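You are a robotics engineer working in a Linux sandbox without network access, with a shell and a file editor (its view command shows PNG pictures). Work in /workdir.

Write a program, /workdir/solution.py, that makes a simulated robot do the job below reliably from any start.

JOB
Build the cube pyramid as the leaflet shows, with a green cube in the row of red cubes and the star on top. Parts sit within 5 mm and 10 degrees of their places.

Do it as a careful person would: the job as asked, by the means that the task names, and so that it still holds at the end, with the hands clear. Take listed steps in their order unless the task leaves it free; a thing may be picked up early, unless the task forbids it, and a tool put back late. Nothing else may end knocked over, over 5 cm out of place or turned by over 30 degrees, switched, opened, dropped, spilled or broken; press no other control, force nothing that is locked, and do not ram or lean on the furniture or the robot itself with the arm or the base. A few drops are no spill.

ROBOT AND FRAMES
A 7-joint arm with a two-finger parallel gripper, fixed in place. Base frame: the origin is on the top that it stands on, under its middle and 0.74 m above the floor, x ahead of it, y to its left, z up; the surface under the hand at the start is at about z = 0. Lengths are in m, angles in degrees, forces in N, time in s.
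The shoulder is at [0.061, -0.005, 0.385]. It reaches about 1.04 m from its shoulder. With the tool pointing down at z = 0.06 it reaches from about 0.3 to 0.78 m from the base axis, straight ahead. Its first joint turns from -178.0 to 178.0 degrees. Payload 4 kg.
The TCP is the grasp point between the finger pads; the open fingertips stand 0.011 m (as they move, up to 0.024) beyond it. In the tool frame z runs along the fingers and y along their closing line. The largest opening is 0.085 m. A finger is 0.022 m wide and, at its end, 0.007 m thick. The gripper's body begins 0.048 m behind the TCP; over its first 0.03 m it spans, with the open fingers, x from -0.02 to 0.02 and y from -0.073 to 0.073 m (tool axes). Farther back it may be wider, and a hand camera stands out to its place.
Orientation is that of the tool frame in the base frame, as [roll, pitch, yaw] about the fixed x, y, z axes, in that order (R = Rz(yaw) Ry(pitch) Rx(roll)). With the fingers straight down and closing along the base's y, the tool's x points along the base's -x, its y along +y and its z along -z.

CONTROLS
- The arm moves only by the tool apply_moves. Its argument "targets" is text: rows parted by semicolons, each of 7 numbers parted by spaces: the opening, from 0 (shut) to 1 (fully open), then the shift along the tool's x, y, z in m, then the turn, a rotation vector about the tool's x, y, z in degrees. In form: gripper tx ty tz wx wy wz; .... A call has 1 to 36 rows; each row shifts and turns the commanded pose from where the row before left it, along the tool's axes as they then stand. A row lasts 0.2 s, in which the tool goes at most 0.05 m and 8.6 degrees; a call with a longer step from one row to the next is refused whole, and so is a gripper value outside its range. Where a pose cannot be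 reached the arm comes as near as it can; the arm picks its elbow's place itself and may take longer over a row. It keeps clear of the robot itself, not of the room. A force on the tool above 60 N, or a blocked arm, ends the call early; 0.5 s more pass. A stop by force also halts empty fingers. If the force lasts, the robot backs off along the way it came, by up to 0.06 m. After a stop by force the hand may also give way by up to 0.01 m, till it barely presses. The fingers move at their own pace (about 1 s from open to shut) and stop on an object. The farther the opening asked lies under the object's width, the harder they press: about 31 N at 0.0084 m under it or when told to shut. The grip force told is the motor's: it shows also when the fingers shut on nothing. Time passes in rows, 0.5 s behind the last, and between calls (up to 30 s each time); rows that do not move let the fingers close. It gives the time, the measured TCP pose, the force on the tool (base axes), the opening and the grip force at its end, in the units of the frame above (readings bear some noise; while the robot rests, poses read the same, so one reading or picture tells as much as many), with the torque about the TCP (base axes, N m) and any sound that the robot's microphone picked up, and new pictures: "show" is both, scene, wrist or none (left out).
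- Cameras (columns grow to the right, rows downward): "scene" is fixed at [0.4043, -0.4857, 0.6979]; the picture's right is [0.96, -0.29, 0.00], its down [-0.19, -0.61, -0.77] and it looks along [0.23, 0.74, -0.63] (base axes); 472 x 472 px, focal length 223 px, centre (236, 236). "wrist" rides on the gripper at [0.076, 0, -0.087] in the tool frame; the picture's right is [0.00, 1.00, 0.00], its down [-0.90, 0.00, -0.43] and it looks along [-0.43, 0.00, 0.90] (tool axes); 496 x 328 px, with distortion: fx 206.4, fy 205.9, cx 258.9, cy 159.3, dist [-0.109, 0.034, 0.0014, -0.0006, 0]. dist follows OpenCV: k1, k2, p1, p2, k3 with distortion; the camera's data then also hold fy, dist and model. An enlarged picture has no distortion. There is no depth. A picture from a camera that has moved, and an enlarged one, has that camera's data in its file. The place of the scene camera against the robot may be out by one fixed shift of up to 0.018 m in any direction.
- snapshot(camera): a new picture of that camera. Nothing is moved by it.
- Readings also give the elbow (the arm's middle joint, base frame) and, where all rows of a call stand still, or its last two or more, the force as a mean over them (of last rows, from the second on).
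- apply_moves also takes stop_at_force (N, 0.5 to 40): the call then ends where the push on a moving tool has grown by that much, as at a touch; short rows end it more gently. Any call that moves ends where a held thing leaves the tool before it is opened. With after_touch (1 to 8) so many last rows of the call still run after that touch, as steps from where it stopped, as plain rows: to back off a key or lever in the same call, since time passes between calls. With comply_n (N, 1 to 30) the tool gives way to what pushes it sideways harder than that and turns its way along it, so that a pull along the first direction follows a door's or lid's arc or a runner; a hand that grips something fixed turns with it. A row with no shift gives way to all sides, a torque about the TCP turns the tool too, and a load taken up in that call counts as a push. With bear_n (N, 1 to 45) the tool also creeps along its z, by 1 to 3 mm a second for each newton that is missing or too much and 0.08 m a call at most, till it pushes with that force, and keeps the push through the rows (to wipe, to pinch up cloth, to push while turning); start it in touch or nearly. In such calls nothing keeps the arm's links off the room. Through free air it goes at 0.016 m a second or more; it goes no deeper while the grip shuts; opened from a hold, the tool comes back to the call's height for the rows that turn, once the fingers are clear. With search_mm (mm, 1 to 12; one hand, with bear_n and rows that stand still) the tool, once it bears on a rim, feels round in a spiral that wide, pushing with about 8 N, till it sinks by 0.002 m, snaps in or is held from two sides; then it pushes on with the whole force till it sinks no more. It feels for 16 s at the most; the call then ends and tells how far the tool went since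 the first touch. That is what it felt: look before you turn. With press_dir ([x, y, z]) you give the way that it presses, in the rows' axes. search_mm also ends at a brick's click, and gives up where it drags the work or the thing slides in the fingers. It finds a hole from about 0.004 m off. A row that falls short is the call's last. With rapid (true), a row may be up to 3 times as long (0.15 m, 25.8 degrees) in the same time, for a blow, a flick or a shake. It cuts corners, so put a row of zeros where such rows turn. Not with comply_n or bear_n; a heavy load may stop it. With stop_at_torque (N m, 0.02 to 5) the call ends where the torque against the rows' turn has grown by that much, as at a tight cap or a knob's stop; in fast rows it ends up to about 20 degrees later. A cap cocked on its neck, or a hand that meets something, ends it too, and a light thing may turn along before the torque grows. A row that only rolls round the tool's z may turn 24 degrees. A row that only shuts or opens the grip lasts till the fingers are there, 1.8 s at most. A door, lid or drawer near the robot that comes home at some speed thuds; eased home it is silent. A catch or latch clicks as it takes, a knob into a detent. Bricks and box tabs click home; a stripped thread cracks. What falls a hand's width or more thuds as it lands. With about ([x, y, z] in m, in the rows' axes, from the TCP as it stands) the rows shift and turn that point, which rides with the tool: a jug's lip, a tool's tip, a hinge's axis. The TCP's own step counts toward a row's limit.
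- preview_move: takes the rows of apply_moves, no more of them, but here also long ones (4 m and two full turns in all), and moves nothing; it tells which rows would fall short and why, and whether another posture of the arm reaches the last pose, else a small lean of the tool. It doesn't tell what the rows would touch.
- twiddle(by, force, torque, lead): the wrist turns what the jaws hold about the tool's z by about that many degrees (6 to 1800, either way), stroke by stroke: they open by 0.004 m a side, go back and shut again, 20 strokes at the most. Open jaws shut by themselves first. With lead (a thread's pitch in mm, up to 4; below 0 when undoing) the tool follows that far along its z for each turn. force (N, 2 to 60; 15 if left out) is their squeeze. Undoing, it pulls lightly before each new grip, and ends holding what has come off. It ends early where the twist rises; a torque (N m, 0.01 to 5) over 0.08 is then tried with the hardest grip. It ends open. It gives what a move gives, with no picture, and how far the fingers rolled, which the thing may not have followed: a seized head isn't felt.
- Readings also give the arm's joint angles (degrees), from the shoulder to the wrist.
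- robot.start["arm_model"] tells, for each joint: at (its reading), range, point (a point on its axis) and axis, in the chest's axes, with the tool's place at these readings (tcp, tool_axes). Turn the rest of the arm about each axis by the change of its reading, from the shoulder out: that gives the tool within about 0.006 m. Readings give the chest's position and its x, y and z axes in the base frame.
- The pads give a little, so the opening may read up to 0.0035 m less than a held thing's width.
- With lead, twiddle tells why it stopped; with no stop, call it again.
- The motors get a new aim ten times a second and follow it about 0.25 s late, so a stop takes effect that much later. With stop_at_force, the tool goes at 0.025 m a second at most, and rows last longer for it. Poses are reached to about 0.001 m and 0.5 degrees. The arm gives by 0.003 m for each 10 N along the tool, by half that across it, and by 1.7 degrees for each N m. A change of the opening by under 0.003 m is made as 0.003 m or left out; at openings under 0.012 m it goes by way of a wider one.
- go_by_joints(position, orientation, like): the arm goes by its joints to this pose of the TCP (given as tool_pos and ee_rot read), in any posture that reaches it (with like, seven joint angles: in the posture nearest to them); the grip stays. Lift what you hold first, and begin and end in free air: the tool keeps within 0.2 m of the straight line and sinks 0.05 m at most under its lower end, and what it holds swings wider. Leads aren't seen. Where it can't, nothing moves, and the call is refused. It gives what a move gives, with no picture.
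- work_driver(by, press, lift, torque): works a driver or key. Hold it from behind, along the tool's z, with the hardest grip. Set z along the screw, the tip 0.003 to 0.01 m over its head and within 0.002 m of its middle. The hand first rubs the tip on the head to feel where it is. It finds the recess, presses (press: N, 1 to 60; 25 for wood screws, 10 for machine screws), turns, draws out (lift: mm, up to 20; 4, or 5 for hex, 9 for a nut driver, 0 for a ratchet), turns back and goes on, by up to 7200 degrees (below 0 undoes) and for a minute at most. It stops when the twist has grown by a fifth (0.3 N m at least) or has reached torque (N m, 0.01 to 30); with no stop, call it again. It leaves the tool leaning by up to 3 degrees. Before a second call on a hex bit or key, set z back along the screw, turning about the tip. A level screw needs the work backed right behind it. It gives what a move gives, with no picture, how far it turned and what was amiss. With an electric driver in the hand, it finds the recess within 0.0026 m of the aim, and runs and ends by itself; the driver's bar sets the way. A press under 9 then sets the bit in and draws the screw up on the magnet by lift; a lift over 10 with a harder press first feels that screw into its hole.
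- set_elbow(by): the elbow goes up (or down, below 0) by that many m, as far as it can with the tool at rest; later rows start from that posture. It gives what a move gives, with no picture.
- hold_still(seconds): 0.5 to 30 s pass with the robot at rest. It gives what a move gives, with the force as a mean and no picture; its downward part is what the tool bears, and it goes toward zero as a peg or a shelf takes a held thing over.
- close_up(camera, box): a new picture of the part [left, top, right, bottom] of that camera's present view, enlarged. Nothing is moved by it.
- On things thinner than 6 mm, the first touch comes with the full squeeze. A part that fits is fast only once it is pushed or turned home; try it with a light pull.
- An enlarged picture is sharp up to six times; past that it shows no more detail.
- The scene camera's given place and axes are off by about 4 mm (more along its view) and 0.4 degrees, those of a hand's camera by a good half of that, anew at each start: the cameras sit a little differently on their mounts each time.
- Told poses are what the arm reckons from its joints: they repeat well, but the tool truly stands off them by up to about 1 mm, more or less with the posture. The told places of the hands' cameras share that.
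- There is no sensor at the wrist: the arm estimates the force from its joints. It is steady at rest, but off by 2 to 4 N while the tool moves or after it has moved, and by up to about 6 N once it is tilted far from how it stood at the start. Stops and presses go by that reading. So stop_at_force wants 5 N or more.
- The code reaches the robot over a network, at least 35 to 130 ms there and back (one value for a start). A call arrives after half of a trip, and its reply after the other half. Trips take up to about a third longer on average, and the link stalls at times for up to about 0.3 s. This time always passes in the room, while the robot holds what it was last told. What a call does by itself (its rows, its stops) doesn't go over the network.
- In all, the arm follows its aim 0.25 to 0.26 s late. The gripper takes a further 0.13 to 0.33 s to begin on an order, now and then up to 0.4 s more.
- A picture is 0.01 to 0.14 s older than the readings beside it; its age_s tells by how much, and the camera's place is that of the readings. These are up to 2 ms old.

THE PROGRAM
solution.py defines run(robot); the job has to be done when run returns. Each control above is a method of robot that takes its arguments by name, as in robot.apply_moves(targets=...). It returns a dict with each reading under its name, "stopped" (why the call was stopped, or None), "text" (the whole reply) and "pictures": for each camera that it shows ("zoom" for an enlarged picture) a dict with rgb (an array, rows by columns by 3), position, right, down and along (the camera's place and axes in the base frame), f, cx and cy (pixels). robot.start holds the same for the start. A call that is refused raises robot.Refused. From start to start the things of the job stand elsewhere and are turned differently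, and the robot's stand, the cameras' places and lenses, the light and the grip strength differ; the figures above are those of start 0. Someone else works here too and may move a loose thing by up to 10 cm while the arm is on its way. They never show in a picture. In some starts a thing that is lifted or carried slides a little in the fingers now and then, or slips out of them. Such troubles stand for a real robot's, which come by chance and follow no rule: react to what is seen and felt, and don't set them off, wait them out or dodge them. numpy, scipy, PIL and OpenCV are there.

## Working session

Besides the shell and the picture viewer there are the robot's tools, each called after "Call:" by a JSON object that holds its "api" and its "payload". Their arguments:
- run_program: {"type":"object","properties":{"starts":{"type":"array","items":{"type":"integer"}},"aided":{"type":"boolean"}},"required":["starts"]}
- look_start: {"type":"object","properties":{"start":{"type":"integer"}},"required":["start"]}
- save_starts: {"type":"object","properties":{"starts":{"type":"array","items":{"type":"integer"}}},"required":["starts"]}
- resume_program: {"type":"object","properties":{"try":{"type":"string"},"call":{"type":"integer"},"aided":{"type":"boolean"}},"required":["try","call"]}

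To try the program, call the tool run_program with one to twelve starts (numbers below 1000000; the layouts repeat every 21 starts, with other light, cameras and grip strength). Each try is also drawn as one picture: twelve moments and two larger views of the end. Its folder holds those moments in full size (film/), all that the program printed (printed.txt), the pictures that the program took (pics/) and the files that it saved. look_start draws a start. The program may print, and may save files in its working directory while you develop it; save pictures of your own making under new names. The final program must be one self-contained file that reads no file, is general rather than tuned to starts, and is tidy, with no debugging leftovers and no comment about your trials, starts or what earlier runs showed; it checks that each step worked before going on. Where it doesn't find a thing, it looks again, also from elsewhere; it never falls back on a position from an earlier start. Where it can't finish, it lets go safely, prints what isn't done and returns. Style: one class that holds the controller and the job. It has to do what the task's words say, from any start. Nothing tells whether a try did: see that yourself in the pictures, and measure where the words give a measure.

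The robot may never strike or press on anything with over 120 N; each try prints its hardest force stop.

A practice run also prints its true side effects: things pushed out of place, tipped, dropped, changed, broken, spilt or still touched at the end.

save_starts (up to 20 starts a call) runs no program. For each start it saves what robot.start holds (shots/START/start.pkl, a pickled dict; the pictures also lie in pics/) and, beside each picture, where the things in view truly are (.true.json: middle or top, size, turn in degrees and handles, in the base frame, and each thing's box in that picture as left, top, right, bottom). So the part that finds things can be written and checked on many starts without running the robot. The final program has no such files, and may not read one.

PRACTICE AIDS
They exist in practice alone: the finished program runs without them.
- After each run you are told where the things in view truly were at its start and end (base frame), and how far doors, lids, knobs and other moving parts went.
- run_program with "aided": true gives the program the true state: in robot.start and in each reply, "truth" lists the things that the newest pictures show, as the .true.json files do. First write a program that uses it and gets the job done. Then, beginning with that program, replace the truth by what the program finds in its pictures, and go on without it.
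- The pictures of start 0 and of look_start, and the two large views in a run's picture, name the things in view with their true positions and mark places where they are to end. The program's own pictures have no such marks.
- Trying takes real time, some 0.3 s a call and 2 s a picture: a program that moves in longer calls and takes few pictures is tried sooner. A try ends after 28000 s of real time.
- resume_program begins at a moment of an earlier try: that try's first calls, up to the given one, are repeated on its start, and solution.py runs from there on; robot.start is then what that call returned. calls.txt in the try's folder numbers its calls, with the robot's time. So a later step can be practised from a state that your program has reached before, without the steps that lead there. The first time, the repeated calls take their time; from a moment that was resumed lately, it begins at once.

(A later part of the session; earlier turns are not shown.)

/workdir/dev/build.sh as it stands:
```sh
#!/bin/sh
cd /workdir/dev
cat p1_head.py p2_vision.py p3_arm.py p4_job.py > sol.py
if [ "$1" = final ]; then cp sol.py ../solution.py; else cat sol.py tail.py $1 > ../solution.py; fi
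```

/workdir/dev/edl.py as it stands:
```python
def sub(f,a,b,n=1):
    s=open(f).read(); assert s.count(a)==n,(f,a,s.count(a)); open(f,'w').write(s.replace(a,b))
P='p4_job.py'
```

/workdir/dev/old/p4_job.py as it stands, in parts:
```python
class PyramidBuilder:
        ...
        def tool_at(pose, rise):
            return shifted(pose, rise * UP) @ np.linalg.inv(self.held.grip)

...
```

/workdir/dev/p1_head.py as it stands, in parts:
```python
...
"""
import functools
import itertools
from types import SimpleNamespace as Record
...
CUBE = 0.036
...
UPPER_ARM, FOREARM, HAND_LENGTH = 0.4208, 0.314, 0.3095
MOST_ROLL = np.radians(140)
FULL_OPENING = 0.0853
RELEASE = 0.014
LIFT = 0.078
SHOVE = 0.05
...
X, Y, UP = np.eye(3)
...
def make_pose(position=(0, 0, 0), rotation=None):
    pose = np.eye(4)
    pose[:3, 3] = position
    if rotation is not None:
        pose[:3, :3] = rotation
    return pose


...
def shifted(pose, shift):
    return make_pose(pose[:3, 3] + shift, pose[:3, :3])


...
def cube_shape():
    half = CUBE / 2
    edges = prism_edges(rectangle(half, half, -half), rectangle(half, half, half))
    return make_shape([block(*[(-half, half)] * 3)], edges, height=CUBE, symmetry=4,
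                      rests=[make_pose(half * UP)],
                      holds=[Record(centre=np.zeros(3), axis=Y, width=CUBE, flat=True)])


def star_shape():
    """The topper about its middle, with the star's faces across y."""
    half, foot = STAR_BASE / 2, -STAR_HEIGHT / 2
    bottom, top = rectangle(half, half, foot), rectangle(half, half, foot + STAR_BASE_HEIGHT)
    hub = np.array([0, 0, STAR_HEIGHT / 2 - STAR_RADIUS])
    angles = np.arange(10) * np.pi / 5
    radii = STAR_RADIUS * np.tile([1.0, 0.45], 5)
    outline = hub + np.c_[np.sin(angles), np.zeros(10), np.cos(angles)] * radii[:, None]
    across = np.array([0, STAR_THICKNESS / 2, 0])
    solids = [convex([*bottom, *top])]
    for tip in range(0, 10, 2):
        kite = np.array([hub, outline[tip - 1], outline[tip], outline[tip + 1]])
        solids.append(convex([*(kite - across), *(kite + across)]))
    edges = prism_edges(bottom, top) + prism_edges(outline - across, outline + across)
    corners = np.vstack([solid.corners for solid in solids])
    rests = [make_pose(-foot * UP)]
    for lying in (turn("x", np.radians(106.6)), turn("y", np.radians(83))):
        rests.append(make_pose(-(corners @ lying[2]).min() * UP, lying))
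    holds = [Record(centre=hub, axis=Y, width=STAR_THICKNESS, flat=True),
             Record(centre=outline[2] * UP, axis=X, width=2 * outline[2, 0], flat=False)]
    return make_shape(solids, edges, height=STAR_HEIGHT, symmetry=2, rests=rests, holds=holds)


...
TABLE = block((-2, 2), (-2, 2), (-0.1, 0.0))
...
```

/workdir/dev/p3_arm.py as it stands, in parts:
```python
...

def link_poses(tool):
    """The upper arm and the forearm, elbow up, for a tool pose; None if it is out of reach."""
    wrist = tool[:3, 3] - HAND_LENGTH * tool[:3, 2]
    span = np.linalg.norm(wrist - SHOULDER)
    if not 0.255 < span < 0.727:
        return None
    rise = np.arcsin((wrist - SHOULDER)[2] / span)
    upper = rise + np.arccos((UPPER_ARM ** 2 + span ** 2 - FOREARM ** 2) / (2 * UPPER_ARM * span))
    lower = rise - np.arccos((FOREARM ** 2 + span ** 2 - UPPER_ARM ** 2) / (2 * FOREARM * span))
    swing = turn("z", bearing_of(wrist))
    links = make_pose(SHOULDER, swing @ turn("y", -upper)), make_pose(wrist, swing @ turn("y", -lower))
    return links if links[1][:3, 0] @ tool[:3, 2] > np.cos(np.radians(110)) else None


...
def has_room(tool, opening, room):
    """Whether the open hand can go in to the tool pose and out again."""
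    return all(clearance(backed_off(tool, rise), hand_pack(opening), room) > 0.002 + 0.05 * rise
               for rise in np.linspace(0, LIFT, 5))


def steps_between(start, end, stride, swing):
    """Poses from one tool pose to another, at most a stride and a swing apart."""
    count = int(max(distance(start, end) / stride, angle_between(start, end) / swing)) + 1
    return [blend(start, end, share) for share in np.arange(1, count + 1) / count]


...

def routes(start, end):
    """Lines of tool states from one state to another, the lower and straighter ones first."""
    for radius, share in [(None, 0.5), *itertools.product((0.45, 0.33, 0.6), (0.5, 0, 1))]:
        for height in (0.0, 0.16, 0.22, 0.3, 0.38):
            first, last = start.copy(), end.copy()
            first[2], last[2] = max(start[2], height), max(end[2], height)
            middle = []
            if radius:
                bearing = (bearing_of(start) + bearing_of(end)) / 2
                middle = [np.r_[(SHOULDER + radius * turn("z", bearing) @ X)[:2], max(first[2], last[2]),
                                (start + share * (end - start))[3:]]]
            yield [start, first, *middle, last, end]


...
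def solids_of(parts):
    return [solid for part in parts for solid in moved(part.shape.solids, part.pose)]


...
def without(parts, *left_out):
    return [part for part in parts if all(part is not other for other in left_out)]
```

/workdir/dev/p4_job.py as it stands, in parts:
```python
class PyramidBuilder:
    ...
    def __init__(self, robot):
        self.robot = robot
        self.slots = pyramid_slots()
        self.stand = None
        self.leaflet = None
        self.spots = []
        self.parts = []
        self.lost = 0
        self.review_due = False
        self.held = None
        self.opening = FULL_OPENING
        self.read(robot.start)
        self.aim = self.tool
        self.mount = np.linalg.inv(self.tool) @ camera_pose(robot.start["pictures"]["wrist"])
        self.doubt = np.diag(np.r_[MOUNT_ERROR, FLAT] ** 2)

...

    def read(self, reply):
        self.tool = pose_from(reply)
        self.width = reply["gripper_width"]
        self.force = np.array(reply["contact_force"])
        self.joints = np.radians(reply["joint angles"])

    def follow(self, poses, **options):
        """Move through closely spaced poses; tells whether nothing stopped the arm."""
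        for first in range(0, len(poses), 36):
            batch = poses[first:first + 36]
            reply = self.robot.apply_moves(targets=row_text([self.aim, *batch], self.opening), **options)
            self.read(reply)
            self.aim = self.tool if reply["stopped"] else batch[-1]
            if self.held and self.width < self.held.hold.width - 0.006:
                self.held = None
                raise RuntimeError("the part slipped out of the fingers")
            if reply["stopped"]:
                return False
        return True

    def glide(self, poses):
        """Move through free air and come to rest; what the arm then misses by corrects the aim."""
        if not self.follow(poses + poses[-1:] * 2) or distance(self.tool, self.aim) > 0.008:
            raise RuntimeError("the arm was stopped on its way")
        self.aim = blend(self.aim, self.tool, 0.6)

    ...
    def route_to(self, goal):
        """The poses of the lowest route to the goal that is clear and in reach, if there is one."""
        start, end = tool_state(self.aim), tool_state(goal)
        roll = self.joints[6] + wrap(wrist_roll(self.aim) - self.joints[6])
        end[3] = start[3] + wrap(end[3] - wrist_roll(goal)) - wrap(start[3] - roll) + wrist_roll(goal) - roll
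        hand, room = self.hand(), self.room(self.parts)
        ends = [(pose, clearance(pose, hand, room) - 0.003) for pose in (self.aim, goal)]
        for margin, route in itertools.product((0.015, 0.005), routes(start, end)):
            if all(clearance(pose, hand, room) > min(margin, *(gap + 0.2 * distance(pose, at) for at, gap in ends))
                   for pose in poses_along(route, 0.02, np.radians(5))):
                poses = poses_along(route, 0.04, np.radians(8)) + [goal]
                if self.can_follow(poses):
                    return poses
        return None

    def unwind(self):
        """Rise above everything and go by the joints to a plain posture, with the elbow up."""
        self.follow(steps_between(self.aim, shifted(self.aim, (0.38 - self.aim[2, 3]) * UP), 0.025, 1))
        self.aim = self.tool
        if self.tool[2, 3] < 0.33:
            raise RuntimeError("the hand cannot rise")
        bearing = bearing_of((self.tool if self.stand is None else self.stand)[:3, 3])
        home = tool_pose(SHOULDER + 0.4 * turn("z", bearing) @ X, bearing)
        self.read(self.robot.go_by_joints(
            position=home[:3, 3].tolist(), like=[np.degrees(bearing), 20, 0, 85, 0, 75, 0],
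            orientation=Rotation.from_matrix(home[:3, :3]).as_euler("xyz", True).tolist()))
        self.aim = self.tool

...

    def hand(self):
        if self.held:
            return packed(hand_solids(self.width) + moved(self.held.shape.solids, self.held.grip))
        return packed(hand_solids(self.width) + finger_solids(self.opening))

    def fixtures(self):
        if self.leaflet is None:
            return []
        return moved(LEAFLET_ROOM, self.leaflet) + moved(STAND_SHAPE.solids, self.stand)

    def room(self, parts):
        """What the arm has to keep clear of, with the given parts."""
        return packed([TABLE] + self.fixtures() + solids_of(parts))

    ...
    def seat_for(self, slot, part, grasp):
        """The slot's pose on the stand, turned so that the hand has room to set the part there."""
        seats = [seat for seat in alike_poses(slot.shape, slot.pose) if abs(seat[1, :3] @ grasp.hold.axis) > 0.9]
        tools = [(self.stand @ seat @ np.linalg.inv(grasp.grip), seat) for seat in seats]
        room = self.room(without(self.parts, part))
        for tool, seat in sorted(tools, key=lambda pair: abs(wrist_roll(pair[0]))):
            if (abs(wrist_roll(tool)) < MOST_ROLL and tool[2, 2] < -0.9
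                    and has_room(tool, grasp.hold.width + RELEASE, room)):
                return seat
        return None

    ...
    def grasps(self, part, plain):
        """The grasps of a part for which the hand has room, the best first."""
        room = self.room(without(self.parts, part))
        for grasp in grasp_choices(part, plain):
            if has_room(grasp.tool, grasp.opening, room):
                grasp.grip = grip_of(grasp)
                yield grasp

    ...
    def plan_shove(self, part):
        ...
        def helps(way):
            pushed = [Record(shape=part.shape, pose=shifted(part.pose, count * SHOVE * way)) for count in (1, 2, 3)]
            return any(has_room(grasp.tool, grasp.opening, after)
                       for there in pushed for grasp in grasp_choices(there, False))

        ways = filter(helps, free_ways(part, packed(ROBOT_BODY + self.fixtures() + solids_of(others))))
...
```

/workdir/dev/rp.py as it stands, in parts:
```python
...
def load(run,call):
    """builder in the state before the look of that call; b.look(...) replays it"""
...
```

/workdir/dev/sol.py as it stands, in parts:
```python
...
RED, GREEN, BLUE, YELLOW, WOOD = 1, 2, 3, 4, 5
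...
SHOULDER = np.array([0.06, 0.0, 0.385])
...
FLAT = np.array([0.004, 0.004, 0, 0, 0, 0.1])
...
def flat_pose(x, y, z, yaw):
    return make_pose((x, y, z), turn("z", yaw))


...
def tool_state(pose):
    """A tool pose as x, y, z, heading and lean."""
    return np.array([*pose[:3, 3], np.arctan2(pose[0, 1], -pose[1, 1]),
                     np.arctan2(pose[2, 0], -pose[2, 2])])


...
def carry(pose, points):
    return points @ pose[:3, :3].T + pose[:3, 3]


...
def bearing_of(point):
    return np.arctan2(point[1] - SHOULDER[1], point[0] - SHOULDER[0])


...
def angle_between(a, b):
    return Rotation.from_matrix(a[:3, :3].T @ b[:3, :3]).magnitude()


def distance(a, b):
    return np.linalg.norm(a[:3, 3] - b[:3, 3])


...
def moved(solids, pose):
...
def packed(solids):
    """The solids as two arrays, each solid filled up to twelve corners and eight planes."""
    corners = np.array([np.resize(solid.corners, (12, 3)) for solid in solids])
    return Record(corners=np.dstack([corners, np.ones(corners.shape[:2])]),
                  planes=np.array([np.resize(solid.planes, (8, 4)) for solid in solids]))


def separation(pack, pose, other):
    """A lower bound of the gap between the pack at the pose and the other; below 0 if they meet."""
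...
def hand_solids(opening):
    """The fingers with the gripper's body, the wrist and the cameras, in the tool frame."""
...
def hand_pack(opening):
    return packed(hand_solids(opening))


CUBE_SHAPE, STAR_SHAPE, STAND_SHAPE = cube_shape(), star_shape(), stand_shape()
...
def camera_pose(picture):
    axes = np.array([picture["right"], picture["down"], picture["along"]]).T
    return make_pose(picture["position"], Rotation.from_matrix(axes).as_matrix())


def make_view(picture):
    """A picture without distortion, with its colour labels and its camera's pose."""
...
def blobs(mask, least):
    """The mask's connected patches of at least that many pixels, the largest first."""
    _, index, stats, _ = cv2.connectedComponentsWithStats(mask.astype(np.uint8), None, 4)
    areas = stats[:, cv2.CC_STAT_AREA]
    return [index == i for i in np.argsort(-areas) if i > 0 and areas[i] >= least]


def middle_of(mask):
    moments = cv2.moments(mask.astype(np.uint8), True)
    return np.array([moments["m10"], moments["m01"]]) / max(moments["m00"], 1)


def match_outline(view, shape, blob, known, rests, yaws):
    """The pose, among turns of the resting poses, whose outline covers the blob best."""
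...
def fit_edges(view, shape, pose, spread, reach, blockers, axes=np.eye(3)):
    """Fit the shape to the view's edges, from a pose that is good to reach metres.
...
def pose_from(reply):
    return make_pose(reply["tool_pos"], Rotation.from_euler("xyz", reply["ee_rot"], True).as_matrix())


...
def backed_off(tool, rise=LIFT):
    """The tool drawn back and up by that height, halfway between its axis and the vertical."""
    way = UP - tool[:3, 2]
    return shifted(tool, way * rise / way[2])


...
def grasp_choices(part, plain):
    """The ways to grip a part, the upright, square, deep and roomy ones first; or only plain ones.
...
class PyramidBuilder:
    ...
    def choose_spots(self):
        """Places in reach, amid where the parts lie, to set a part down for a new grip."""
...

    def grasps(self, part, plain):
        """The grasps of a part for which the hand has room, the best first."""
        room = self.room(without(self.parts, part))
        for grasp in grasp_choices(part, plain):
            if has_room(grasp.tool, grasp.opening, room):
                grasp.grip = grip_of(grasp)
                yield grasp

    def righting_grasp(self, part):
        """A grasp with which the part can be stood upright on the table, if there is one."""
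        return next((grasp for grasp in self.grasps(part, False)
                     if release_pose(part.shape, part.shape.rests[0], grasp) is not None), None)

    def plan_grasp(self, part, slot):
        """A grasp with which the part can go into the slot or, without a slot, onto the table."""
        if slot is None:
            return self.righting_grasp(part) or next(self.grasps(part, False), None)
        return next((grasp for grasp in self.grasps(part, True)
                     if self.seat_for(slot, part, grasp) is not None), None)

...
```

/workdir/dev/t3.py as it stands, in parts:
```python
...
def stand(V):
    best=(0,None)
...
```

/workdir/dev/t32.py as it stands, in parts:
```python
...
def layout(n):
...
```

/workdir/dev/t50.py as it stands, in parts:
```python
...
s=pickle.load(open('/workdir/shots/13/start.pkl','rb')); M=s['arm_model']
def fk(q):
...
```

```bash
cd /workdir/dev; cat > t52.py <<'EOF'
from t50 import *
rng=np.random.default_rng(0)
hand=np.vstack([s.corners for s in hand_solids(0.04)]+[CUBE_SHAPE.corners+[0,0,0.015]])
def legs(q,b,via):
    home=np.array([b,14,0,94,0,72,0.])
    stops=[np.array(q,float)]+([np.r_[b,via,q[4],0,q[6]]] if via is not None and q[5]<0 else [])+[home]
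    out=[]
    for a,c in zip(stops,stops[1:]):
        n=int(abs(c-a).max()//70)+1
        out+=[(a+(c-a)*i/n,a+(c-a)*(i+1)/n) for i in range(n)]
    return out
S=[]
while len(S)<300:
    q=rng.uniform([-30,-5,-100,15,-175,-117,-175],[60,95,100,145,175,117,175])
    T=fk(q)
    r=np.linalg.norm(T[:2,3]-SHOULDER[:2])
    if 0.34<T[2,3]<0.42 and T[2,2]<-0.4 and abs(T[2,1])<0.15 and 0.28<r<0.9 and (q[5]<0 or abs(q[4])<90): S.append(q)
for via in (None,[0,0,128],[5,0,120],[0,0,135]):
    R=[]
    for q in S:
        T0=fk(q); b=np.degrees(bearing_of(T0[:3,3]))+rng.uniform(-40,40)
        dev=sink=0; low=9; far=0; high=0; near=9
        L=legs(q,b,via)
        for a,c in L:
            Ts=[fk(a+(c-a)*t) for t in np.linspace(0,1,7)]
            P=np.array([T[:3,3] for T in Ts]); d=P[-1]-P[0]; t=np.clip((P-P[0])@d/(d@d+1e-9),0,1)
            dev=max(dev,np.linalg.norm(P-P[0]-t[:,None]*d,axis=1).max()); sink=max(sink,min(P[0,2],P[-1,2])-P[:,2].min())
            low=min(low,min(carry(T,hand)[:,2].min() for T in Ts)); rr=np.linalg.norm(P[:,:2]-SHOULDER[:2],axis=1)
            far=max(far,rr.max()-max(0.6,np.linalg.norm(T0[:2,3]-SHOULDER[:2]))); high=max(high,P[:,2].max()); near=min(near,rr.min())
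        R.append((dev,sink,low,far,high,near,len(L)))
    print(via,'dev sink low far high near hops'); print(np.percentile(R,[0,5,50,95,100],axis=0).round(3))
EOF
python3 t52.py
```

```text
None dev sink low far high near hops
[[0.00e+00 0.00e+00 1.72e-01 0.00e+00 3.86e-01 2.78e-01 1.00e+00]
 [3.00e-03 0.00e+00 2.70e-01 0.00e+00 3.86e-01 3.07e-01 1.00e+00]
 [3.20e-02 1.00e-03 3.25e-01 0.00e+00 4.13e-01 4.00e-01 2.00e+00]
 [8.10e-02 1.80e-02 3.53e-01 1.90e-01 6.34e-01 4.01e-01 3.00e+00]
 [1.05e-01 4.00e-02 3.53e-01 2.49e-01 7.31e-01 4.01e-01 3.00e+00]]
[0, 0, 128] dev sink low far high near hops
[[1.00e-03 0.00e+00 1.84e-01 0.00e+00 3.86e-01 2.78e-01 1.00e+00]
 [3.00e-03 0.00e+00 2.47e-01 0.00e+00 3.86e-01 3.07e-01 1.00e+00]
 [3.00e-02 2.00e-03 3.19e-01 0.00e+00 4.22e-01 4.00e-01 3.00e+00]
 [5.40e-02 1.40e-02 3.50e-01 7.00e-03 5.36e-01 4.01e-01 5.00e+00]
 [1.10e-01 6.80e-02 3.53e-01 6.50e-02 5.44e-01 4.01e-01 5.00e+00]]
[5, 0, 120] dev sink low far high near hops
[[1.00e-03 0.00e+00 1.90e-01 0.00e+00 3.86e-01 2.78e-01 1.00e+00]
 [4.00e-03 0.00e+00 2.52e-01 0.00e+00 3.86e-01 3.07e-01 1.00e+00]
 [3.00e-02 2.00e-03 3.19e-01 0.00e+00 4.46e-01 4.00e-01 3.00e+00]
 [5.90e-02 1.40e-02 3.50e-01 1.90e-02 5.50e-01 4.01e-01 5.00e+00]
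 [1.33e-01 4.20e-02 3.53e-01 8.00e-02 5.59e-01 4.01e-01 5.00e+00]]
[0, 0, 135] dev sink low far high near hops
[[0.00e+00 0.00e+00 1.74e-01 0.00e+00 3.86e-01 2.78e-01 1.00e+00]
 [3.00e-03 0.00e+00 2.40e-01 0.00e+00 3.86e-01 3.07e-01 1.00e+00]
 [3.00e-02 3.00e-03 3.11e-01 0.00e+00 4.13e-01 4.00e-01 3.00e+00]
 [5.00e-02 1.60e-02 3.49e-01 4.00e-03 4.98e-01 4.01e-01 5.00e+00]
 [1.36e-01 4.70e-02 3.53e-01 5.60e-02 5.06e-01 4.01e-01 5.00e+00]]
```

```bash
cd /workdir/runs/027_start70; awk '{printf "%s:%s:%s ", $1,$2,substr($4,1,5)}' calls.txt | tr ' ' '\n' | sed -n '318,435p' | tr '\n' ' '; echo; ls pics | grep png | tail -45 | tr '\n' ' '; cat pics/$(ls pics | grep json | tail -1)
```

```text
318:466.5:apply 319:467.6:apply 320:468.8:apply 321:470.6:apply 322:470.8:snaps 323:471.0:previ 324:472.6:apply 325:472.8:snaps 326:473.0:close 327:473.3:previ 328:478.3:apply 329:478.4:snaps 330:479.8:apply 331:483.6:apply 332:485.0:apply 333:486.9:apply 334:487.1:previ 335:490.6:apply 336:490.8:previ 337:495.0:apply 338:495.1:snaps 339:495.5:previ 340:499.8:apply 341:499.9:snaps 342:500.1:close 343:503.2:previ 344:506.8:apply 345:506.9:snaps 346:509.6:apply 347:513.3:apply 348:514.9:apply 349:515.0:snaps 350:515.4:previ 351:518.4:apply 352:518.6:snaps 353:518.8:close 354:521.0:previ 355:524.0:apply 356:524.1:snaps 357:526.9:apply 358:530.6:apply 359:532.2:apply 360:532.3:snaps 361:532.6:previ 362:535.6:apply 363:535.7:snaps 364:536.0:close 365:538.9:previ 366:541.9:apply 367:542.1:snaps 368:544.5:apply 369:548.2:apply 370:549.9:apply 371:550.0:snaps 372:550.2:previ 373:553.3:apply 374:553.4:snaps 375:553.7:close 376:556.2:previ 377:559.0:apply 378:559.2:snaps 379:561.6:apply 380:565.5:apply 381:566.7:apply 382:568.6:apply 383:568.8:previ 384:572.2:apply 385:572.3:snaps 386:573.0:close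 387:575.2:apply 388:579.1:apply 389:580.3:apply 390:582.2:apply 391:582.3:snaps 392:582.6:previ 393:584.9:apply 394:585.0:snaps 395:586.4:apply 396:590.2:apply 397:591.8:apply 398:593.7:apply 399:593.9:previ 400:596.8:apply 401:597.0:snaps 402:600.4:close 403:603.9:apply 404:608.1:apply 405:609.4:apply 406:611.2:apply 407:611.4:snaps 408:611.6:previ 409:614.6:apply 410:614.8:snaps 411:616.1:apply 412:620.0:apply 413:621.4:apply 414:623.2:apply 415:623.4:previ 416:626.2:apply 417:626.4:close 418:628.1:apply 419:628.2:close 420:629.5:apply 421:630.7:apply 422:632.8:apply 423:632.9:close 424:634.3:apply 425:635.5:apply 426:636.8:apply 427:638.0:apply 428:639.6:apply 429:640.8:apply 430:642.0:apply 431:643.9:apply 432:644.0:snaps 433:644.3:previ 434:646.3:apply 435:646.4:snaps 
303_wrist.png 306_wrist.png 314_zoom.png 316_zoom.png 325_wrist.png 328_wrist.png 335_zoom.png 337_zoom.png 346_wrist.png 349_wrist.png 357_zoom.png 359_zoom.png 364_wrist.png 367_wrist.png 368_zoom.png 371_wrist.png 381_wrist.png 384_wrist.png 385_zoom.png 388_wrist.png 393_wrist.png 396_wrist.png 397_zoom.png 400_wrist.png 404_wrist.png 407_wrist.png 408_zoom.png 412_wrist.png 416_wrist.png 419_wrist.png 420_zoom.png 423_wrist.png 431_wrist.png 432_zoom.png 437_wrist.png 440_wrist.png 447_wrist.png 448_zoom.png 454_wrist.png 457_wrist.png 464_zoom.png 466_zoom.png 471_zoom.png 480_wrist.png 483_wrist.png {"position": [0.5857, 0.1398, 0.4577], "right": [-0.0007, -1.0, 0.002], "down": [-0.9038, 0.0016, 0.428], "along": [-0.428, -0.0016, -0.9038], "f": 206.4, "cx": 258.9, "cy": 159.3, "fy": 205.9, "dist": [-0.109, 0.034, 0.0014, -0.0006, 0], "model": "radial", "age_s": 0.028}
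```

View /workdir/runs/027_start70/film.png

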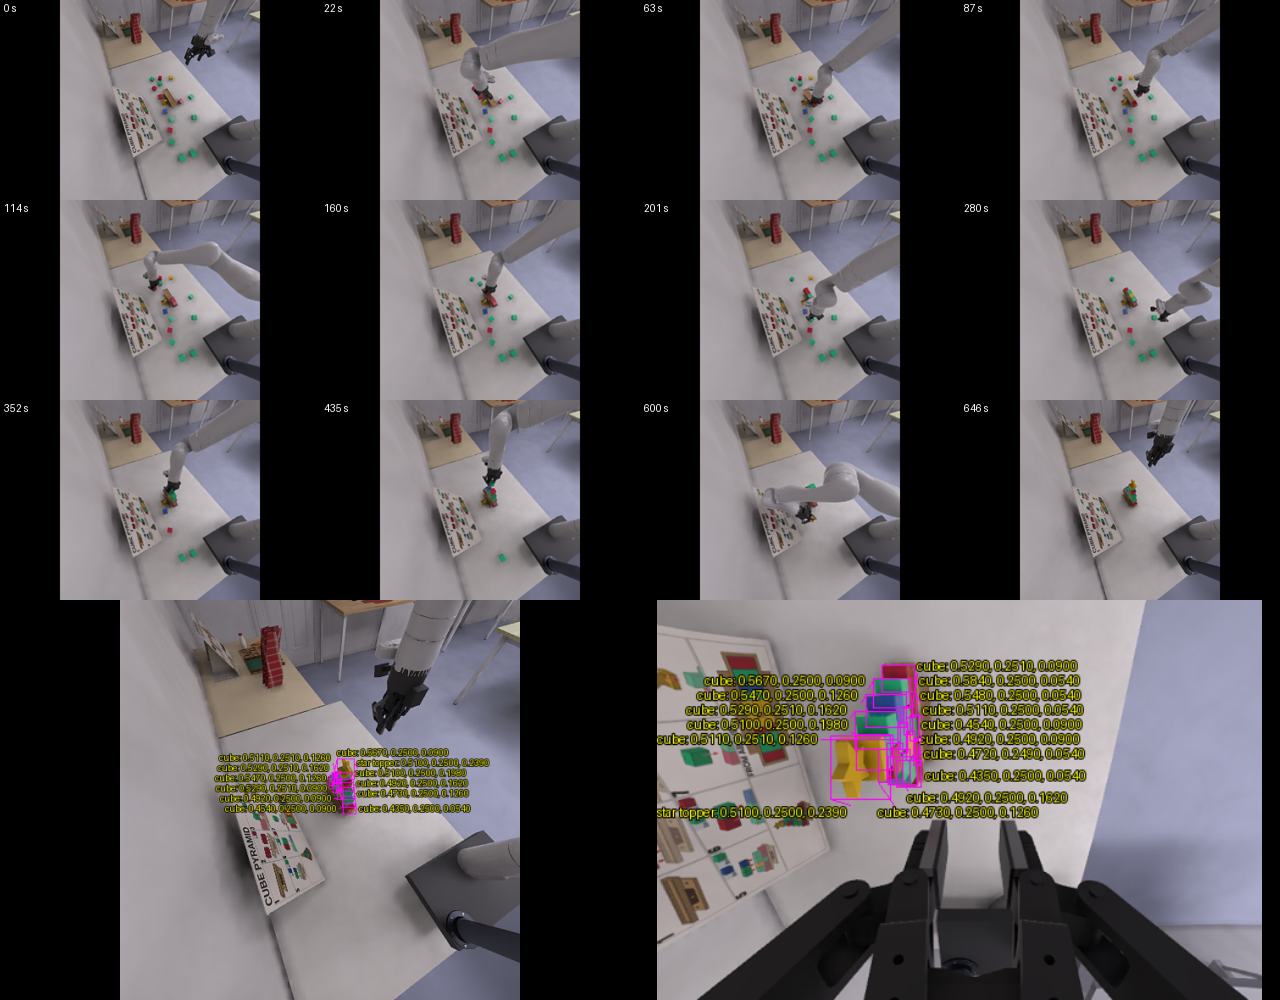

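```bash
cd /workdir/runs/027_start70/pics; python3 - <<'EOF'
import cv2, numpy as np, json
names=['371','381','388','393','400','404','412','416','423','431','437','447']
ims=[]
for n in names:
    im=cv2.imread(f'{n}_wrist.png'); j=json.load(open(f'{n}_wrist.json'))
    cv2.putText(im,f"{n} {j['position']}",(5,15),0,0.45,(255,0,0),1); ims.append(im); print(n,j['position'],j['along'],j['right'])
cv2.imwrite('/workdir/dev/a.png',np.vstack([np.hstack(ims[i:i+3]) for i in range(0,12,3)]))
EOF
```

```text
371 [0.5187, 0.4128, 0.2014] [-0.1075, -0.5704, -0.8143] [0.9818, -0.1897, 0.0032]
381 [0.4992, 0.364, 0.4608] [0.06, -0.2328, -0.9707] [0.9689, 0.2475, 0.0005]
388 [0.636, 0.3783, 0.1614] [-0.7024, 0.4313, -0.5662] [-0.5245, -0.8514, 0.0021]
393 [0.6287, 0.3683, 0.1626] [-0.6608, 0.4879, -0.5704] [-0.5937, -0.8047, -0.0003]
400 [0.6285, 0.3674, 0.1617] [-0.6646, 0.4865, -0.5672] [-0.5917, -0.8062, 0.0019]
404 [0.6367, 0.38, 0.1629] [-0.7061, 0.4211, -0.5692] [-0.5093, -0.8606, -0.0049]
412 [0.6375, 0.3811, 0.1616] [-0.7126, 0.41, -0.5693] [-0.4995, -0.8663, 0.0014]
416 [0.6373, 0.3822, 0.1625] [-0.7047, 0.4228, -0.5698] [-0.5079, -0.8613, -0.011]
423 [0.6322, 0.4143, 0.1834] [-0.6727, 0.2185, -0.707] [-0.309, -0.9511, 0.0002]
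431 [0.3835, 0.4508, 0.1818] [-0.4147, -0.577, -0.7036] [0.8128, -0.5826, -0.0012]
437 [0.3824, 0.4518, 0.182] [-0.4122, -0.5859, -0.6976] [0.8128, -0.5825, 0.009]
447 [0.3981, 0.4392, 0.1275] [-0.5879, -0.7672, -0.2564] [0.793, -0.6092, 0.0044]
```

View /workdir/dev/a.png

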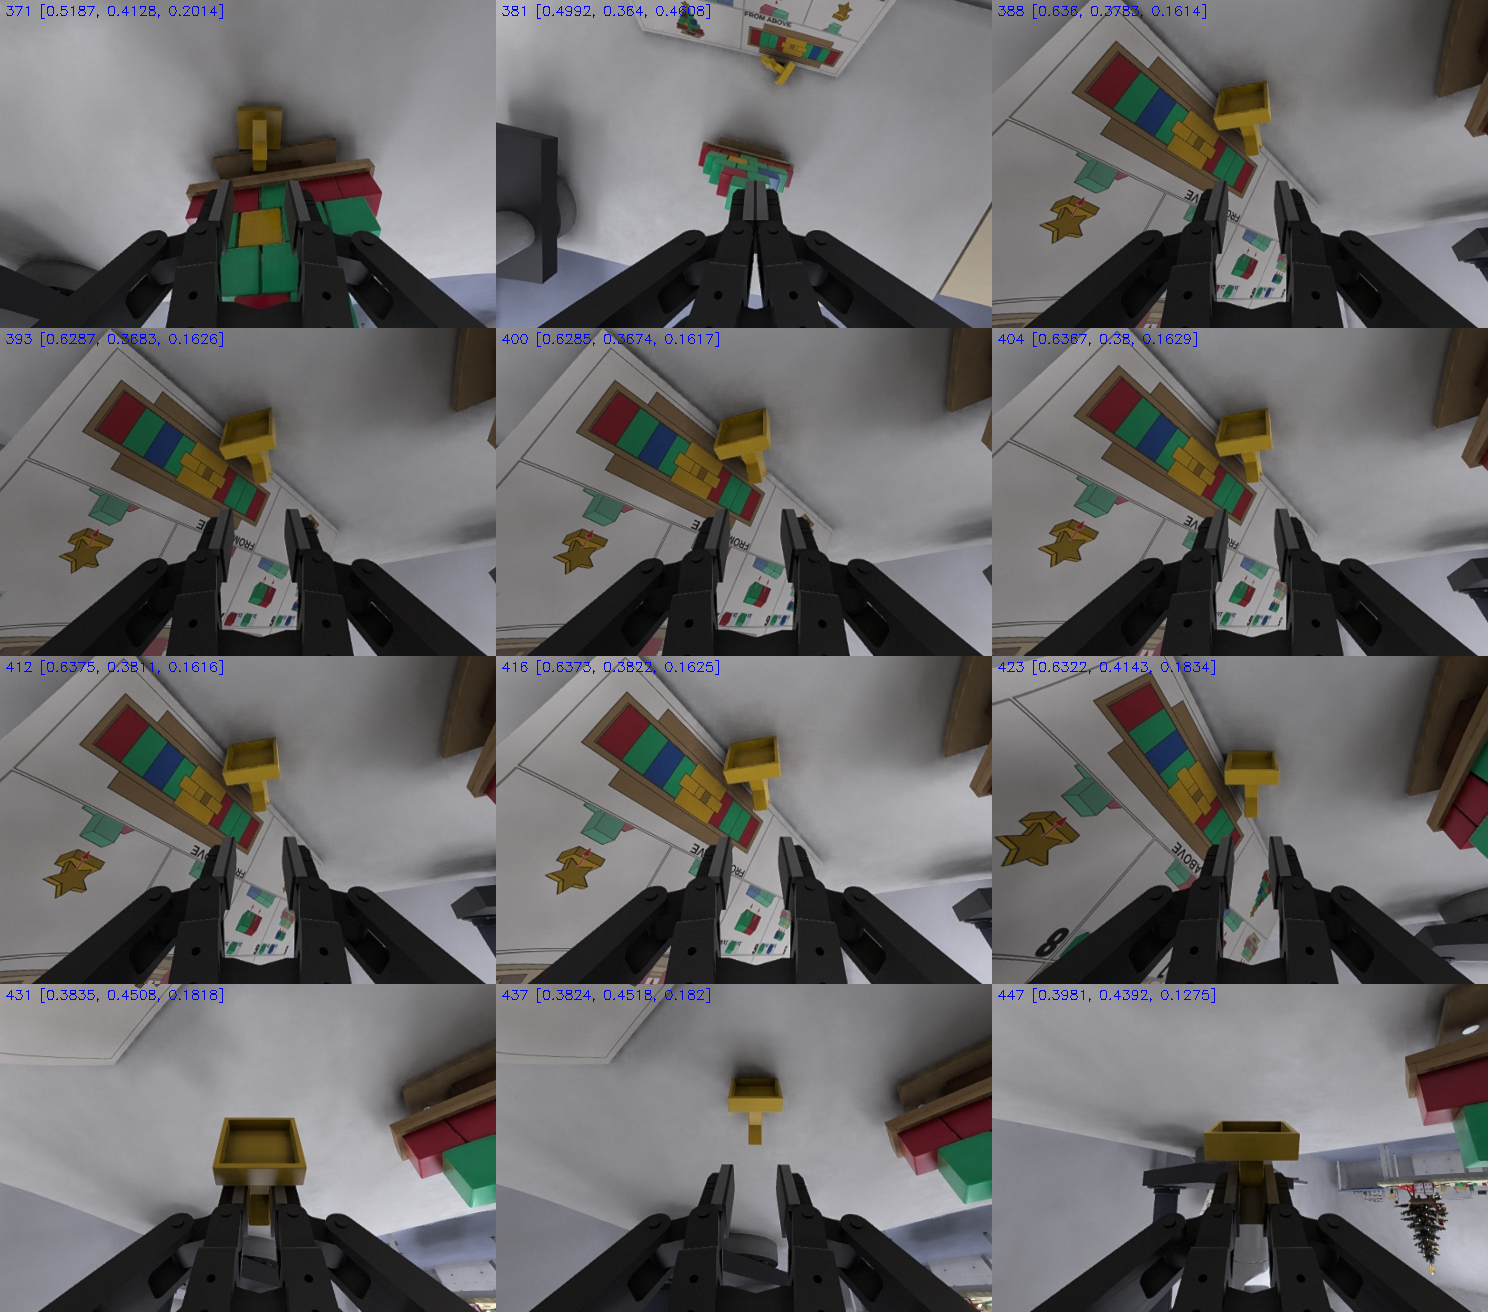

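```bash
cd /workdir/dev; cat > t53.py <<'EOF'
import json
from sol import *
import pickle
s=pickle.load(open('/workdir/shots/0/start.pkl','rb'))
mount=np.linalg.inv(pose_from(s))@camera_pose(s['pictures']['wrist'])
for n in ('388','400','412','423'):
    j=json.load(open(f'/workdir/runs/027_start70/pics/{n}_wrist.json')); j['rgb']=cv2.imread(f'/workdir/runs/027_start70/pics/{n}_wrist.png')[:,:,::-1]
    v=make_view(j); tool=v.pose@np.linalg.inv(mount)
    lab=(v.labels==YELLOW)
    blob=min(blobs(lab,200),key=lambda b:np.linalg.norm(middle_of(b)-(280,130)))
    sh,pose=match_outline(v,STAR_SHAPE,blob,v.valid,STAR_SHAPE.rests[2:],np.radians(range(0,360,5)))
    f=fit_edges(v,STAR_SHAPE,pose,FLAT,0.003,[],STAR_SHAPE.rests[2][:3,:3].T)
    print(n,'share',round(sh,2),round(f.share,2),f.pose[:3,3].round(4),'tool',tool_state(tool).round(3), 'skew',np.degrees(np.arcsin(abs(np.cross(tool[:3,1],f.pose[:3,1])[2]))).round(1))
    part=Record(shape=STAR_SHAPE,pose=f.pose)
    g=min(grasp_choices(part,False),key=lambda g:distance(backed_off(g.tool),tool)+0.1*angle_between(g.tool,tool))
    print('  nearest grasp',distance(backed_off(g.tool),tool).round(4),g.opening, 'gap to own base',[round(1e3*separation(hand_pack(g.opening),backed_off(g.tool,r),packed(moved(STAR_SHAPE.solids[:1],f.pose))),1) for r in np.linspace(0,0.04,5)],'to star',[round(1e3*separation(hand_pack(g.opening),backed_off(g.tool,r),packed(moved(STAR_SHAPE.solids[1:],f.pose))),1) for r in np.linspace(0,0.04,5)])
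EOF
python3 t53.py; cat t40.py
```

```text
388 share 0.43 0.28 [0.5309 0.4837 0.0255] tool [ 0.542  0.436  0.124 -0.551 -0.526] skew 61.0
  nearest grasp 0.0052 0.03182477796076938 gap to own base [np.float64(-13.2), np.float64(-9.6), np.float64(-5.4), np.float64(3.5), np.float64(13.8)] to star [np.float64(2.4), np.float64(2.4), np.float64(2.4), np.float64(9.2), np.float64(18.8)]
400 share 0.43 0.28 [0.5298 0.4846 0.0255] tool [ 0.54   0.433  0.125 -0.632 -0.525] skew 58.3
  nearest grasp 0.0058 0.03182477796076938 gap to own base [np.float64(-14.9), np.float64(-10.8), np.float64(-6.1), np.float64(2.8), np.float64(13.2)] to star [np.float64(2.4), np.float64(2.4), np.float64(2.4), np.float64(8.4), np.float64(17.9)]
412 share 0.95 0.76 [0.5151 0.4525 0.0255] tool [ 0.542  0.436  0.124 -0.522 -0.522] skew 11.2
  nearest grasp 0.003 0.028683185307179587 gap to own base [np.float64(-7.3), np.float64(-4.6), np.float64(-1.9), np.float64(5.1), np.float64(15.4)] to star [np.float64(3.2), np.float64(3.2), np.float64(3.2), np.float64(11.0), np.float64(20.6)]
423 share 0.91 0.72 [0.5152 0.4522 0.0255] tool [ 0.536  0.446  0.127 -0.313 -0.343] skew 1.1
  nearest grasp 0.0028 0.0224 gap to own base [np.float64(1.2), np.float64(3.0), np.float64(4.7), np.float64(6.9), np.float64(17.0)] to star [np.float64(5.0), np.float64(5.0), np.float64(5.0), np.float64(8.4), np.float64(18.0)]
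from rp import *
from t32 import layout
import time,sys
from multiprocessing import Pool
def cases(n,count=14):
    b=layout(n); rng=np.random.default_rng(n)
    pyramid=[Record(colour=s.colour,shape=s.shape,pose=b.stand@s.pose,span=.2) for s in b.slots[:-1]]
    fixed=packed(ROBOT_BODY[:1]+moved([LEAFLET_CARD],b.leaflet)+moved(STAND_SHAPE.solids,b.stand))
    out=[]
    while len(out)<count:
        shape=STAR_SHAPE if rng.random()<.8 else CUBE_SHAPE
        k=rng.integers(len(shape.rests))
        pose=b.stand@flat_pose(rng.uniform(-.25,.25),rng.uniform(-.2,.3),0,rng.uniform(0,7))@shape.rests[k]
        s=separation(packed(shape.solids),pose,fixed)
        if 0<s<.015 and carry(np.linalg.inv(b.leaflet),pose[:3,3])[1]<0.1: out.append((k,Record(colour=YELLOW,shape=shape,pose=pose,span=.2)))
    return b,pyramid,out
def job(n):
    b,pyramid,cs=cases(n); out=[]
    for i,(k,q) in enumerate(cs):
        b.parts=pyramid+[q]; t=time.time(); g=b.plan_grasp(q,None); dt=time.time()-t
        out.append((n,i,q.shape is STAR_SHAPE,k,b.in_stand(q.pose[:3,3])[:2].round(3).tolist(),carry(np.linalg.inv(b.leaflet),q.pose[:3,3])[:2].round(3).tolist(),g is not None,round(dt,1)))
    return out
if __name__=='__main__':
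    res=sum(Pool(2).map(job,range(21)),[])
    pickle.dump(res,open('t40.pkl','wb'))
    print(len(res),'fail',sum(not r[6] for r in res),'time',max(r[7] for r in res))
    for r in res:
        if not r[6]: print(*r)
```

```bash
cd /workdir/dev; mkdir -p old/v27; cp p?_*.py old/v27/; python3 t40.py | head -1; cat > ed11.py <<'EOF'
from edl import *
H='p1_head.py'; A='p3_arm.py'
sub(H,"import functools\n","import contextlib\nimport functools\n")
sub(H,"MOST_ROLL = np.radians(140)\n","MOST_ROLL = np.radians(140)\nPLAIN_POSTURE = np.radians([14, 0, 94, 0, 72, 0])\n")
sub(H,"""height=CUBE, symmetry=4,
                      rests=[make_pose(half * UP)],""","""height=CUBE, symmetry=4,
                      rests=[make_pose(half * UP)], plinth=[],""")
sub(H,"symmetry=2, rests=rests, holds=holds)","symmetry=2, rests=rests, plinth=solids[:1], holds=holds)")
sub(A,"def link_poses(tool):",'''def tool_at(start, joints):
    """The tool's pose at the joint angles, by the arm's model in the start's readings."""
    model = start["arm_model"]
    pose = make_pose(start["chest position"], np.transpose(start["chest axes"]))
    for point, axis, angle in zip(model["point"], np.array(model["axis"]), joints - np.radians(model["at"])):
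        rotation = Rotation.from_rotvec(angle * axis).as_matrix()
        pose = pose @ make_pose(point - rotation @ point, rotation)
    return pose @ make_pose(model["tcp"], np.transpose(model["tool_axes"]))


def link_poses(tool):''')
sub(A,"def routes(start, end):",'''def postures_along(postures, swing):
    """Joint angles along a line of postures, at most a swing apart."""
    return [joints for start, end in itertools.pairwise(postures)
            for joints in np.linspace(start, end, int(np.abs(end - start).max() / swing) + 2)[1:]]


def routes(start, end):''')
sub(P,'''        self.read(robot.start)
        self.aim = self.tool
''','''        self.read(robot.start)
''')
sub(P,'''    def read(self, reply):
        self.tool = pose_from(reply)
        self.width = reply["gripper_width"]
        self.force = np.array(reply["contact_force"])
        self.joints = np.radians(reply["joint angles"])
''','''    def read(self, reply, aim=None):
        """Take in the readings after a move toward the aim, and notice the loss of a held part."""
        self.tool = pose_from(reply)
        self.aim = self.tool if aim is None or reply["stopped"] else aim
        self.width = reply["gripper_width"]
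        self.force = np.array(reply["contact_force"])
        self.joints = np.radians(reply["joint angles"])
        if self.held and self.width < self.held.hold.width - 0.006:
            self.held = None
            raise RuntimeError("the part slipped out of the fingers")
''')
sub(P,'''            self.read(reply)
            self.aim = self.tool if reply["stopped"] else batch[-1]
            if self.held and self.width < self.held.hold.width - 0.006:
                self.held = None
                raise RuntimeError("the part slipped out of the fingers")
''','''            self.read(reply, batch[-1])
''')
sub(P,'''        start, end = tool_state(self.aim), tool_state(goal)
        roll =''','''        if abs(self.aim[2, 1]) > 0.1:
            return None
        start, end = tool_state(self.aim), tool_state(goal)
        roll =''')
src=open(P).read()
a=src.index("    def unwind(self):"); b=src.index("    def hand(self):")
src=src[:a]+'''    def take_posture(self, joints):
        """Go to the joint angles, if the robot finds a way there."""
        tool = tool_at(self.robot.start, joints)
        with contextlib.suppress(self.robot.Refused):
            reply = self.robot.go_by_joints(
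                position=tool[:3, 3].tolist(), like=np.degrees(joints).tolist(),
                orientation=Rotation.from_matrix(tool[:3, :3]).as_euler("xyz", True).tolist())
            self.read(reply)
            if reply["stopped"]:
                raise RuntimeError("the arm was stopped on its way")

    def unwind(self):
        """Rise above everything and go by the joints, through a straight wrist, to the plain posture."""
        self.follow(steps_between(self.aim, shifted(self.aim, max(0.0, 0.38 - self.aim[2, 3]) * UP), 0.025, 1))
        self.aim = self.tool
        bearing = bearing_of((self.tool if self.stand is None else self.stand)[:3, 3])
        hand, room = self.hand(), self.room(self.parts)
        for elbow in np.radians([125, 105, 85]):
            straight = np.array([bearing, 0, 0, elbow, self.joints[4], 0, self.joints[6]])
            postures = [self.joints, straight, np.r_[bearing, PLAIN_POSTURE]]
            if all(separation(hand, tool_at(self.robot.start, joints), room) > 0.02
                   for joints in postures_along(postures, 0.1)):
                for joints in postures_along(postures, 1.2):
                    self.take_posture(joints)
                return

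    def travel(self, goal):
        """Go through free air to the goal; a wrist bent far back or a dead end calls for a new posture."""
        if self.joints[5] < 0 and np.hypot(*self.joints[4:6]) > 1.2:
            self.unwind()
        poses = self.route_to(goal)
        if poses is None:
            self.unwind()
            poses = self.route_to(goal)
        if poses is None:
            raise RuntimeError("there is no clear route")
        self.glide(poses)

'''+src[b:]
open(P,'w').write(src)
sub(P,'''    def room(self, parts):
        """What the arm has to keep clear of, with the given parts."""
        return packed([TABLE] + self.fixtures() + solids_of(parts))''','''    def room(self, parts, solids=()):
        """What the arm has to keep clear of, with the given parts and further solids."""
        return packed([TABLE, *self.fixtures(), *solids_of(parts), *solids])''')
sub(P,'''        room = self.room(without(self.parts, part))
        for grasp in grasp_choices(part, plain):''','''        room = self.room(without(self.parts, part), moved(part.shape.plinth, part.pose))
        for grasp in grasp_choices(part, plain):''')
sub(P,'''            pushed = [Record(shape=part.shape, pose=shifted(part.pose, count * SHOVE * way)) for count in (1, 2, 3)]
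            return any(has_room(grasp.tool, grasp.opening, after)
                       for there in pushed for grasp in grasp_choices(there, False))
''','''            pushed = [Record(shape=part.shape, pose=shifted(part.pose, count * SHOVE * way)) for count in (1, 2, 3)]
            return any(next(self.grasps(there, False, others), None) for there in pushed)
''') if 0 else None
EOF
python3 ed11.py; ./build.sh; python3 t40.py | head -1; grep -n "plan_shove" -A14 p4_job.py | head -20; cat t32.py | head -20
```

```text
294 fail 44 time 2.8
294 fail 49 time 3.1
525:    def plan_shove(self, part):
526-        """A line of tool poses that pushes a part toward where it can be gripped, if there is one."""
527-        others = without(self.parts, part)
528-        before, after = self.room(self.parts), self.room(others)
529-
530-        def helps(way):
531-            pushed = [Record(shape=part.shape, pose=shifted(part.pose, count * SHOVE * way)) for count in (1, 2, 3)]
532-            return any(has_room(grasp.tool, grasp.opening, after)
533-                       for there in pushed for grasp in grasp_choices(there, False))
534-
535-        ways = filter(helps, free_ways(part, packed(ROBOT_BODY + self.fixtures() + solids_of(others))))
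536-        return next((line for line in shove_choices(part, ways)
537-                     if has_room(line[0], 0.0, before) and all(has_room(tool, 0.0, after) for tool in line)), None)
538-
539-    # Handling
--
590:            line = part.pose[2, 3] < TRAY_RIM and self.plan_shove(part)
591-            if line:
592-                self.shove(line)
593-                return
from rp import *
import json,time
from multiprocessing import Pool
def layout(n):
    d=sorted(glob.glob(f'/workdir/runs/01[56]_start{n}'))
    run=d[-1].split('/')[-1] if d else None
    if n==0:
        run=sorted(x for x in glob.glob('/workdir/runs/0*_start0/states.pkl'))[-1].split('/')[-2]
    S=states(run)
    st=[s for s in S if len(s['parts'])>=15][0]
    b=load(run,st['call']); return b
def job(n):
    b=layout(n); rng=np.random.default_rng(n); parts=b.parts; out=[]
    for p in parts:
        for k in range(9):
            if k==0: pose=p.pose
            else:
                a,r=rng.uniform(0,7),rng.uniform(.04,.1)
                pose=flat_pose(p.pose[0,3]+r*np.cos(a),p.pose[1,3]+r*np.sin(a),p.pose[2,3],yaw_of(p.pose)+rng.uniform(-.8,.8))
            q=Record(colour=p.colour,shape=p.shape,pose=pose,span=.2)
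```

```bash
cd /workdir/dev; cat > ed12.py <<'EOF'
from edl import *
sub(P,'''    def grasps(self, part, plain):
        """The grasps of a part for which the hand has room, the best first."""
        room = self.room(without(self.parts, part), moved(part.shape.plinth, part.pose))
        for grasp in grasp_choices(part, plain):''','''    def grasps(self, part, plain, shift=0.0):
        """The grasps for which the hand has room, the best first, of a part where it is or that far on."""
        there = Record(shape=part.shape, pose=shifted(part.pose, shift))
        room = self.room(without(self.parts, part), moved(part.shape.plinth, there.pose))
        for grasp in grasp_choices(there, plain):''')
sub(P,'''            pushed = [Record(shape=part.shape, pose=shifted(part.pose, count * SHOVE * way)) for count in (1, 2, 3)]
            return any(has_room(grasp.tool, grasp.opening, after)
                       for there in pushed for grasp in grasp_choices(there, False))
''','''            return any(next(self.grasps(part, False, count * SHOVE * way), None) for count in (1, 2, 3))
''')
EOF
python3 ed12.py; ./build.sh; cat t41.py; python3 t41.py | tail -22; cat > t54.py <<'EOF'
from rp import *
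from t32 import layout
from multiprocessing import Pool
import sol
def job(n):
    b=layout(n); b.choose_spots(); rng=np.random.default_rng(n); out=[]
    star=[p for p in b.parts if p.shape is STAR_SHAPE]
    pyramid=[Record(colour=s.colour,shape=s.shape,pose=b.stand@s.pose,span=.2) for s in b.slots[:-1]]
    for k in (0,1,2):
        for i in range(6):
            spot=b.spots[rng.integers(len(b.spots))]
            q=Record(colour=YELLOW,shape=STAR_SHAPE,pose=flat_pose(*spot,rng.uniform(0,7))@STAR_SHAPE.rests[k],span=.2)
            b.parts=pyramid+[q]; r=[]
            for pl in ([],STAR_SHAPE.solids[:1]):
                STAR_SHAPE.plinth=pl
                g=b.plan_grasp(q,b.slots[-1]) if k==0 else b.righting_grasp(q)
                r+=[g is not None, b.plan_grasp(q,None) is not None, tool_state(g.tool)[4] if g else np.nan]
            out.append((k,*r))
    return out
if __name__=='__main__':
    R=np.array(sum(Pool(2).map(job,range(21)),[]),float)
    for k in (0,1,2):
        A=R[R[:,0]==k]; print(k,len(A),'direct/righting before',A[:,1].sum(),'after',A[:,4].sum(),'any before',A[:,2].sum(),'after',A[:,5].sum(),'changed lean',(np.abs(A[:,3]-A[:,6])>0.01).sum())
EOF
python3 t54.py
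```

```text
from t40 import *
def job2(r):
    b,pyr,cs=cases(r[0]); q=cs[r[1]][1]; b.parts=pyr+[q]
    t=time.time(); p=b.plan_shove(q); dt=time.time()-t
    if p is None: return r[:6],f'NONE {dt:.1f}'
    return r[:6],f'roll {np.degrees(wrist_roll(p[0])):.0f} lean {np.degrees(tool_state(p[0])[4]):.0f} {(b.stand[:3,:3].T@(p[-1]-p[0])[:3,3]*1e3)[:2].round()} {dt:.1f}s'
if __name__=='__main__':
    res=[r for r in pickle.load(open('t40.pkl','rb')) if not r[6]]
    for r in Pool(2).map(job2,res): print(*r)
(11, 7, True, np.int64(2), [0.24, 0.253], [0.242, 0.023]) NONE 4.8
(12, 6, True, np.int64(1), [0.218, 0.188], [0.256, -0.036]) NONE 0.4
(12, 9, True, np.int64(1), [0.125, -0.052], [0.146, -0.269]) roll 60 lean 0 [58. 15.] 0.2s
(12, 11, True, np.int64(1), [0.149, 0.177], [0.187, -0.042]) roll -30 lean 0 [ 58. -16.] 0.2s
(13, 7, True, np.int64(1), [0.129, 0.185], [0.156, -0.044]) roll 0 lean 0 [-52. -30.] 0.3s
(13, 8, True, np.int64(2), [-0.109, 0.035], [-0.083, -0.19]) roll 101 lean 20 [-52. -30.] 0.3s
(14, 4, True, np.int64(2), [-0.063, 0.057], [-0.006, -0.137]) roll 49 lean -20 [-58.  16.] 0.4s
(14, 11, True, np.int64(2), [0.203, 0.237], [0.248, 0.061]) NONE 5.3
(15, 6, True, np.int64(2), [0.212, 0.26], [0.242, 0.034]) NONE 3.4
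(15, 10, True, np.int64(1), [-0.227, 0.187], [-0.199, -0.031]) roll -60 lean 0 [ 58. -16.] 0.4s
(16, 0, True, np.int64(2), [0.002, 0.185], [-0.0, -0.021]) NONE 0.8
(16, 1, True, np.int64(1), [-0.17, 0.178], [-0.171, -0.031]) roll -60 lean 0 [-58. -16.] 0.3s
(16, 4, True, np.int64(2), [-0.247, -0.115], [-0.245, -0.324]) NONE 1.1
(16, 5, True, np.int64(1), [-0.091, 0.051], [-0.091, -0.157]) roll 47 lean -20 [-58.  16.] 0.4s
(17, 2, True, np.int64(1), [0.131, -0.029], [0.066, -0.244]) roll -30 lean 0 [52. 30.] 0.2s
(17, 4, True, np.int64(1), [-0.095, -0.062], [-0.161, -0.27]) roll -60 lean 0 [-58.  16.] 0.2s
(17, 7, False, np.int64(0), [-0.193, 0.274], [-0.248, 0.07]) NONE 19.7
(18, 3, True, np.int64(1), [-0.092, -0.067], [-0.052, -0.28]) roll -90 lean 0 [-58.  16.] 0.4s
(18, 10, False, np.int64(0), [0.201, 0.25], [0.237, 0.041]) NONE 7.8
(19, 1, True, np.int64(1), [-0.102, -0.027], [-0.115, -0.232]) roll 108 lean 20 [-52.  30.] 0.6s
(20, 3, True, np.int64(1), [0.095, 0.048], [0.103, -0.148]) roll 41 lean 20 [-30.  52.] 0.5s
(20, 13, True, np.int64(1), [0.106, 0.02], [0.114, -0.175]) roll -76 lean -20 [ 52. -30.] 0.9s
0 126 direct/righting before 126.0 after 126.0 any before 126.0 after 126.0 changed lean 0
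1 126 direct/righting before 69.0 after 69.0 any before 126.0 after 126.0 changed lean 0
2 126 direct/righting before 124.0 after 124.0 any before 126.0 after 126.0 changed lean 0
```

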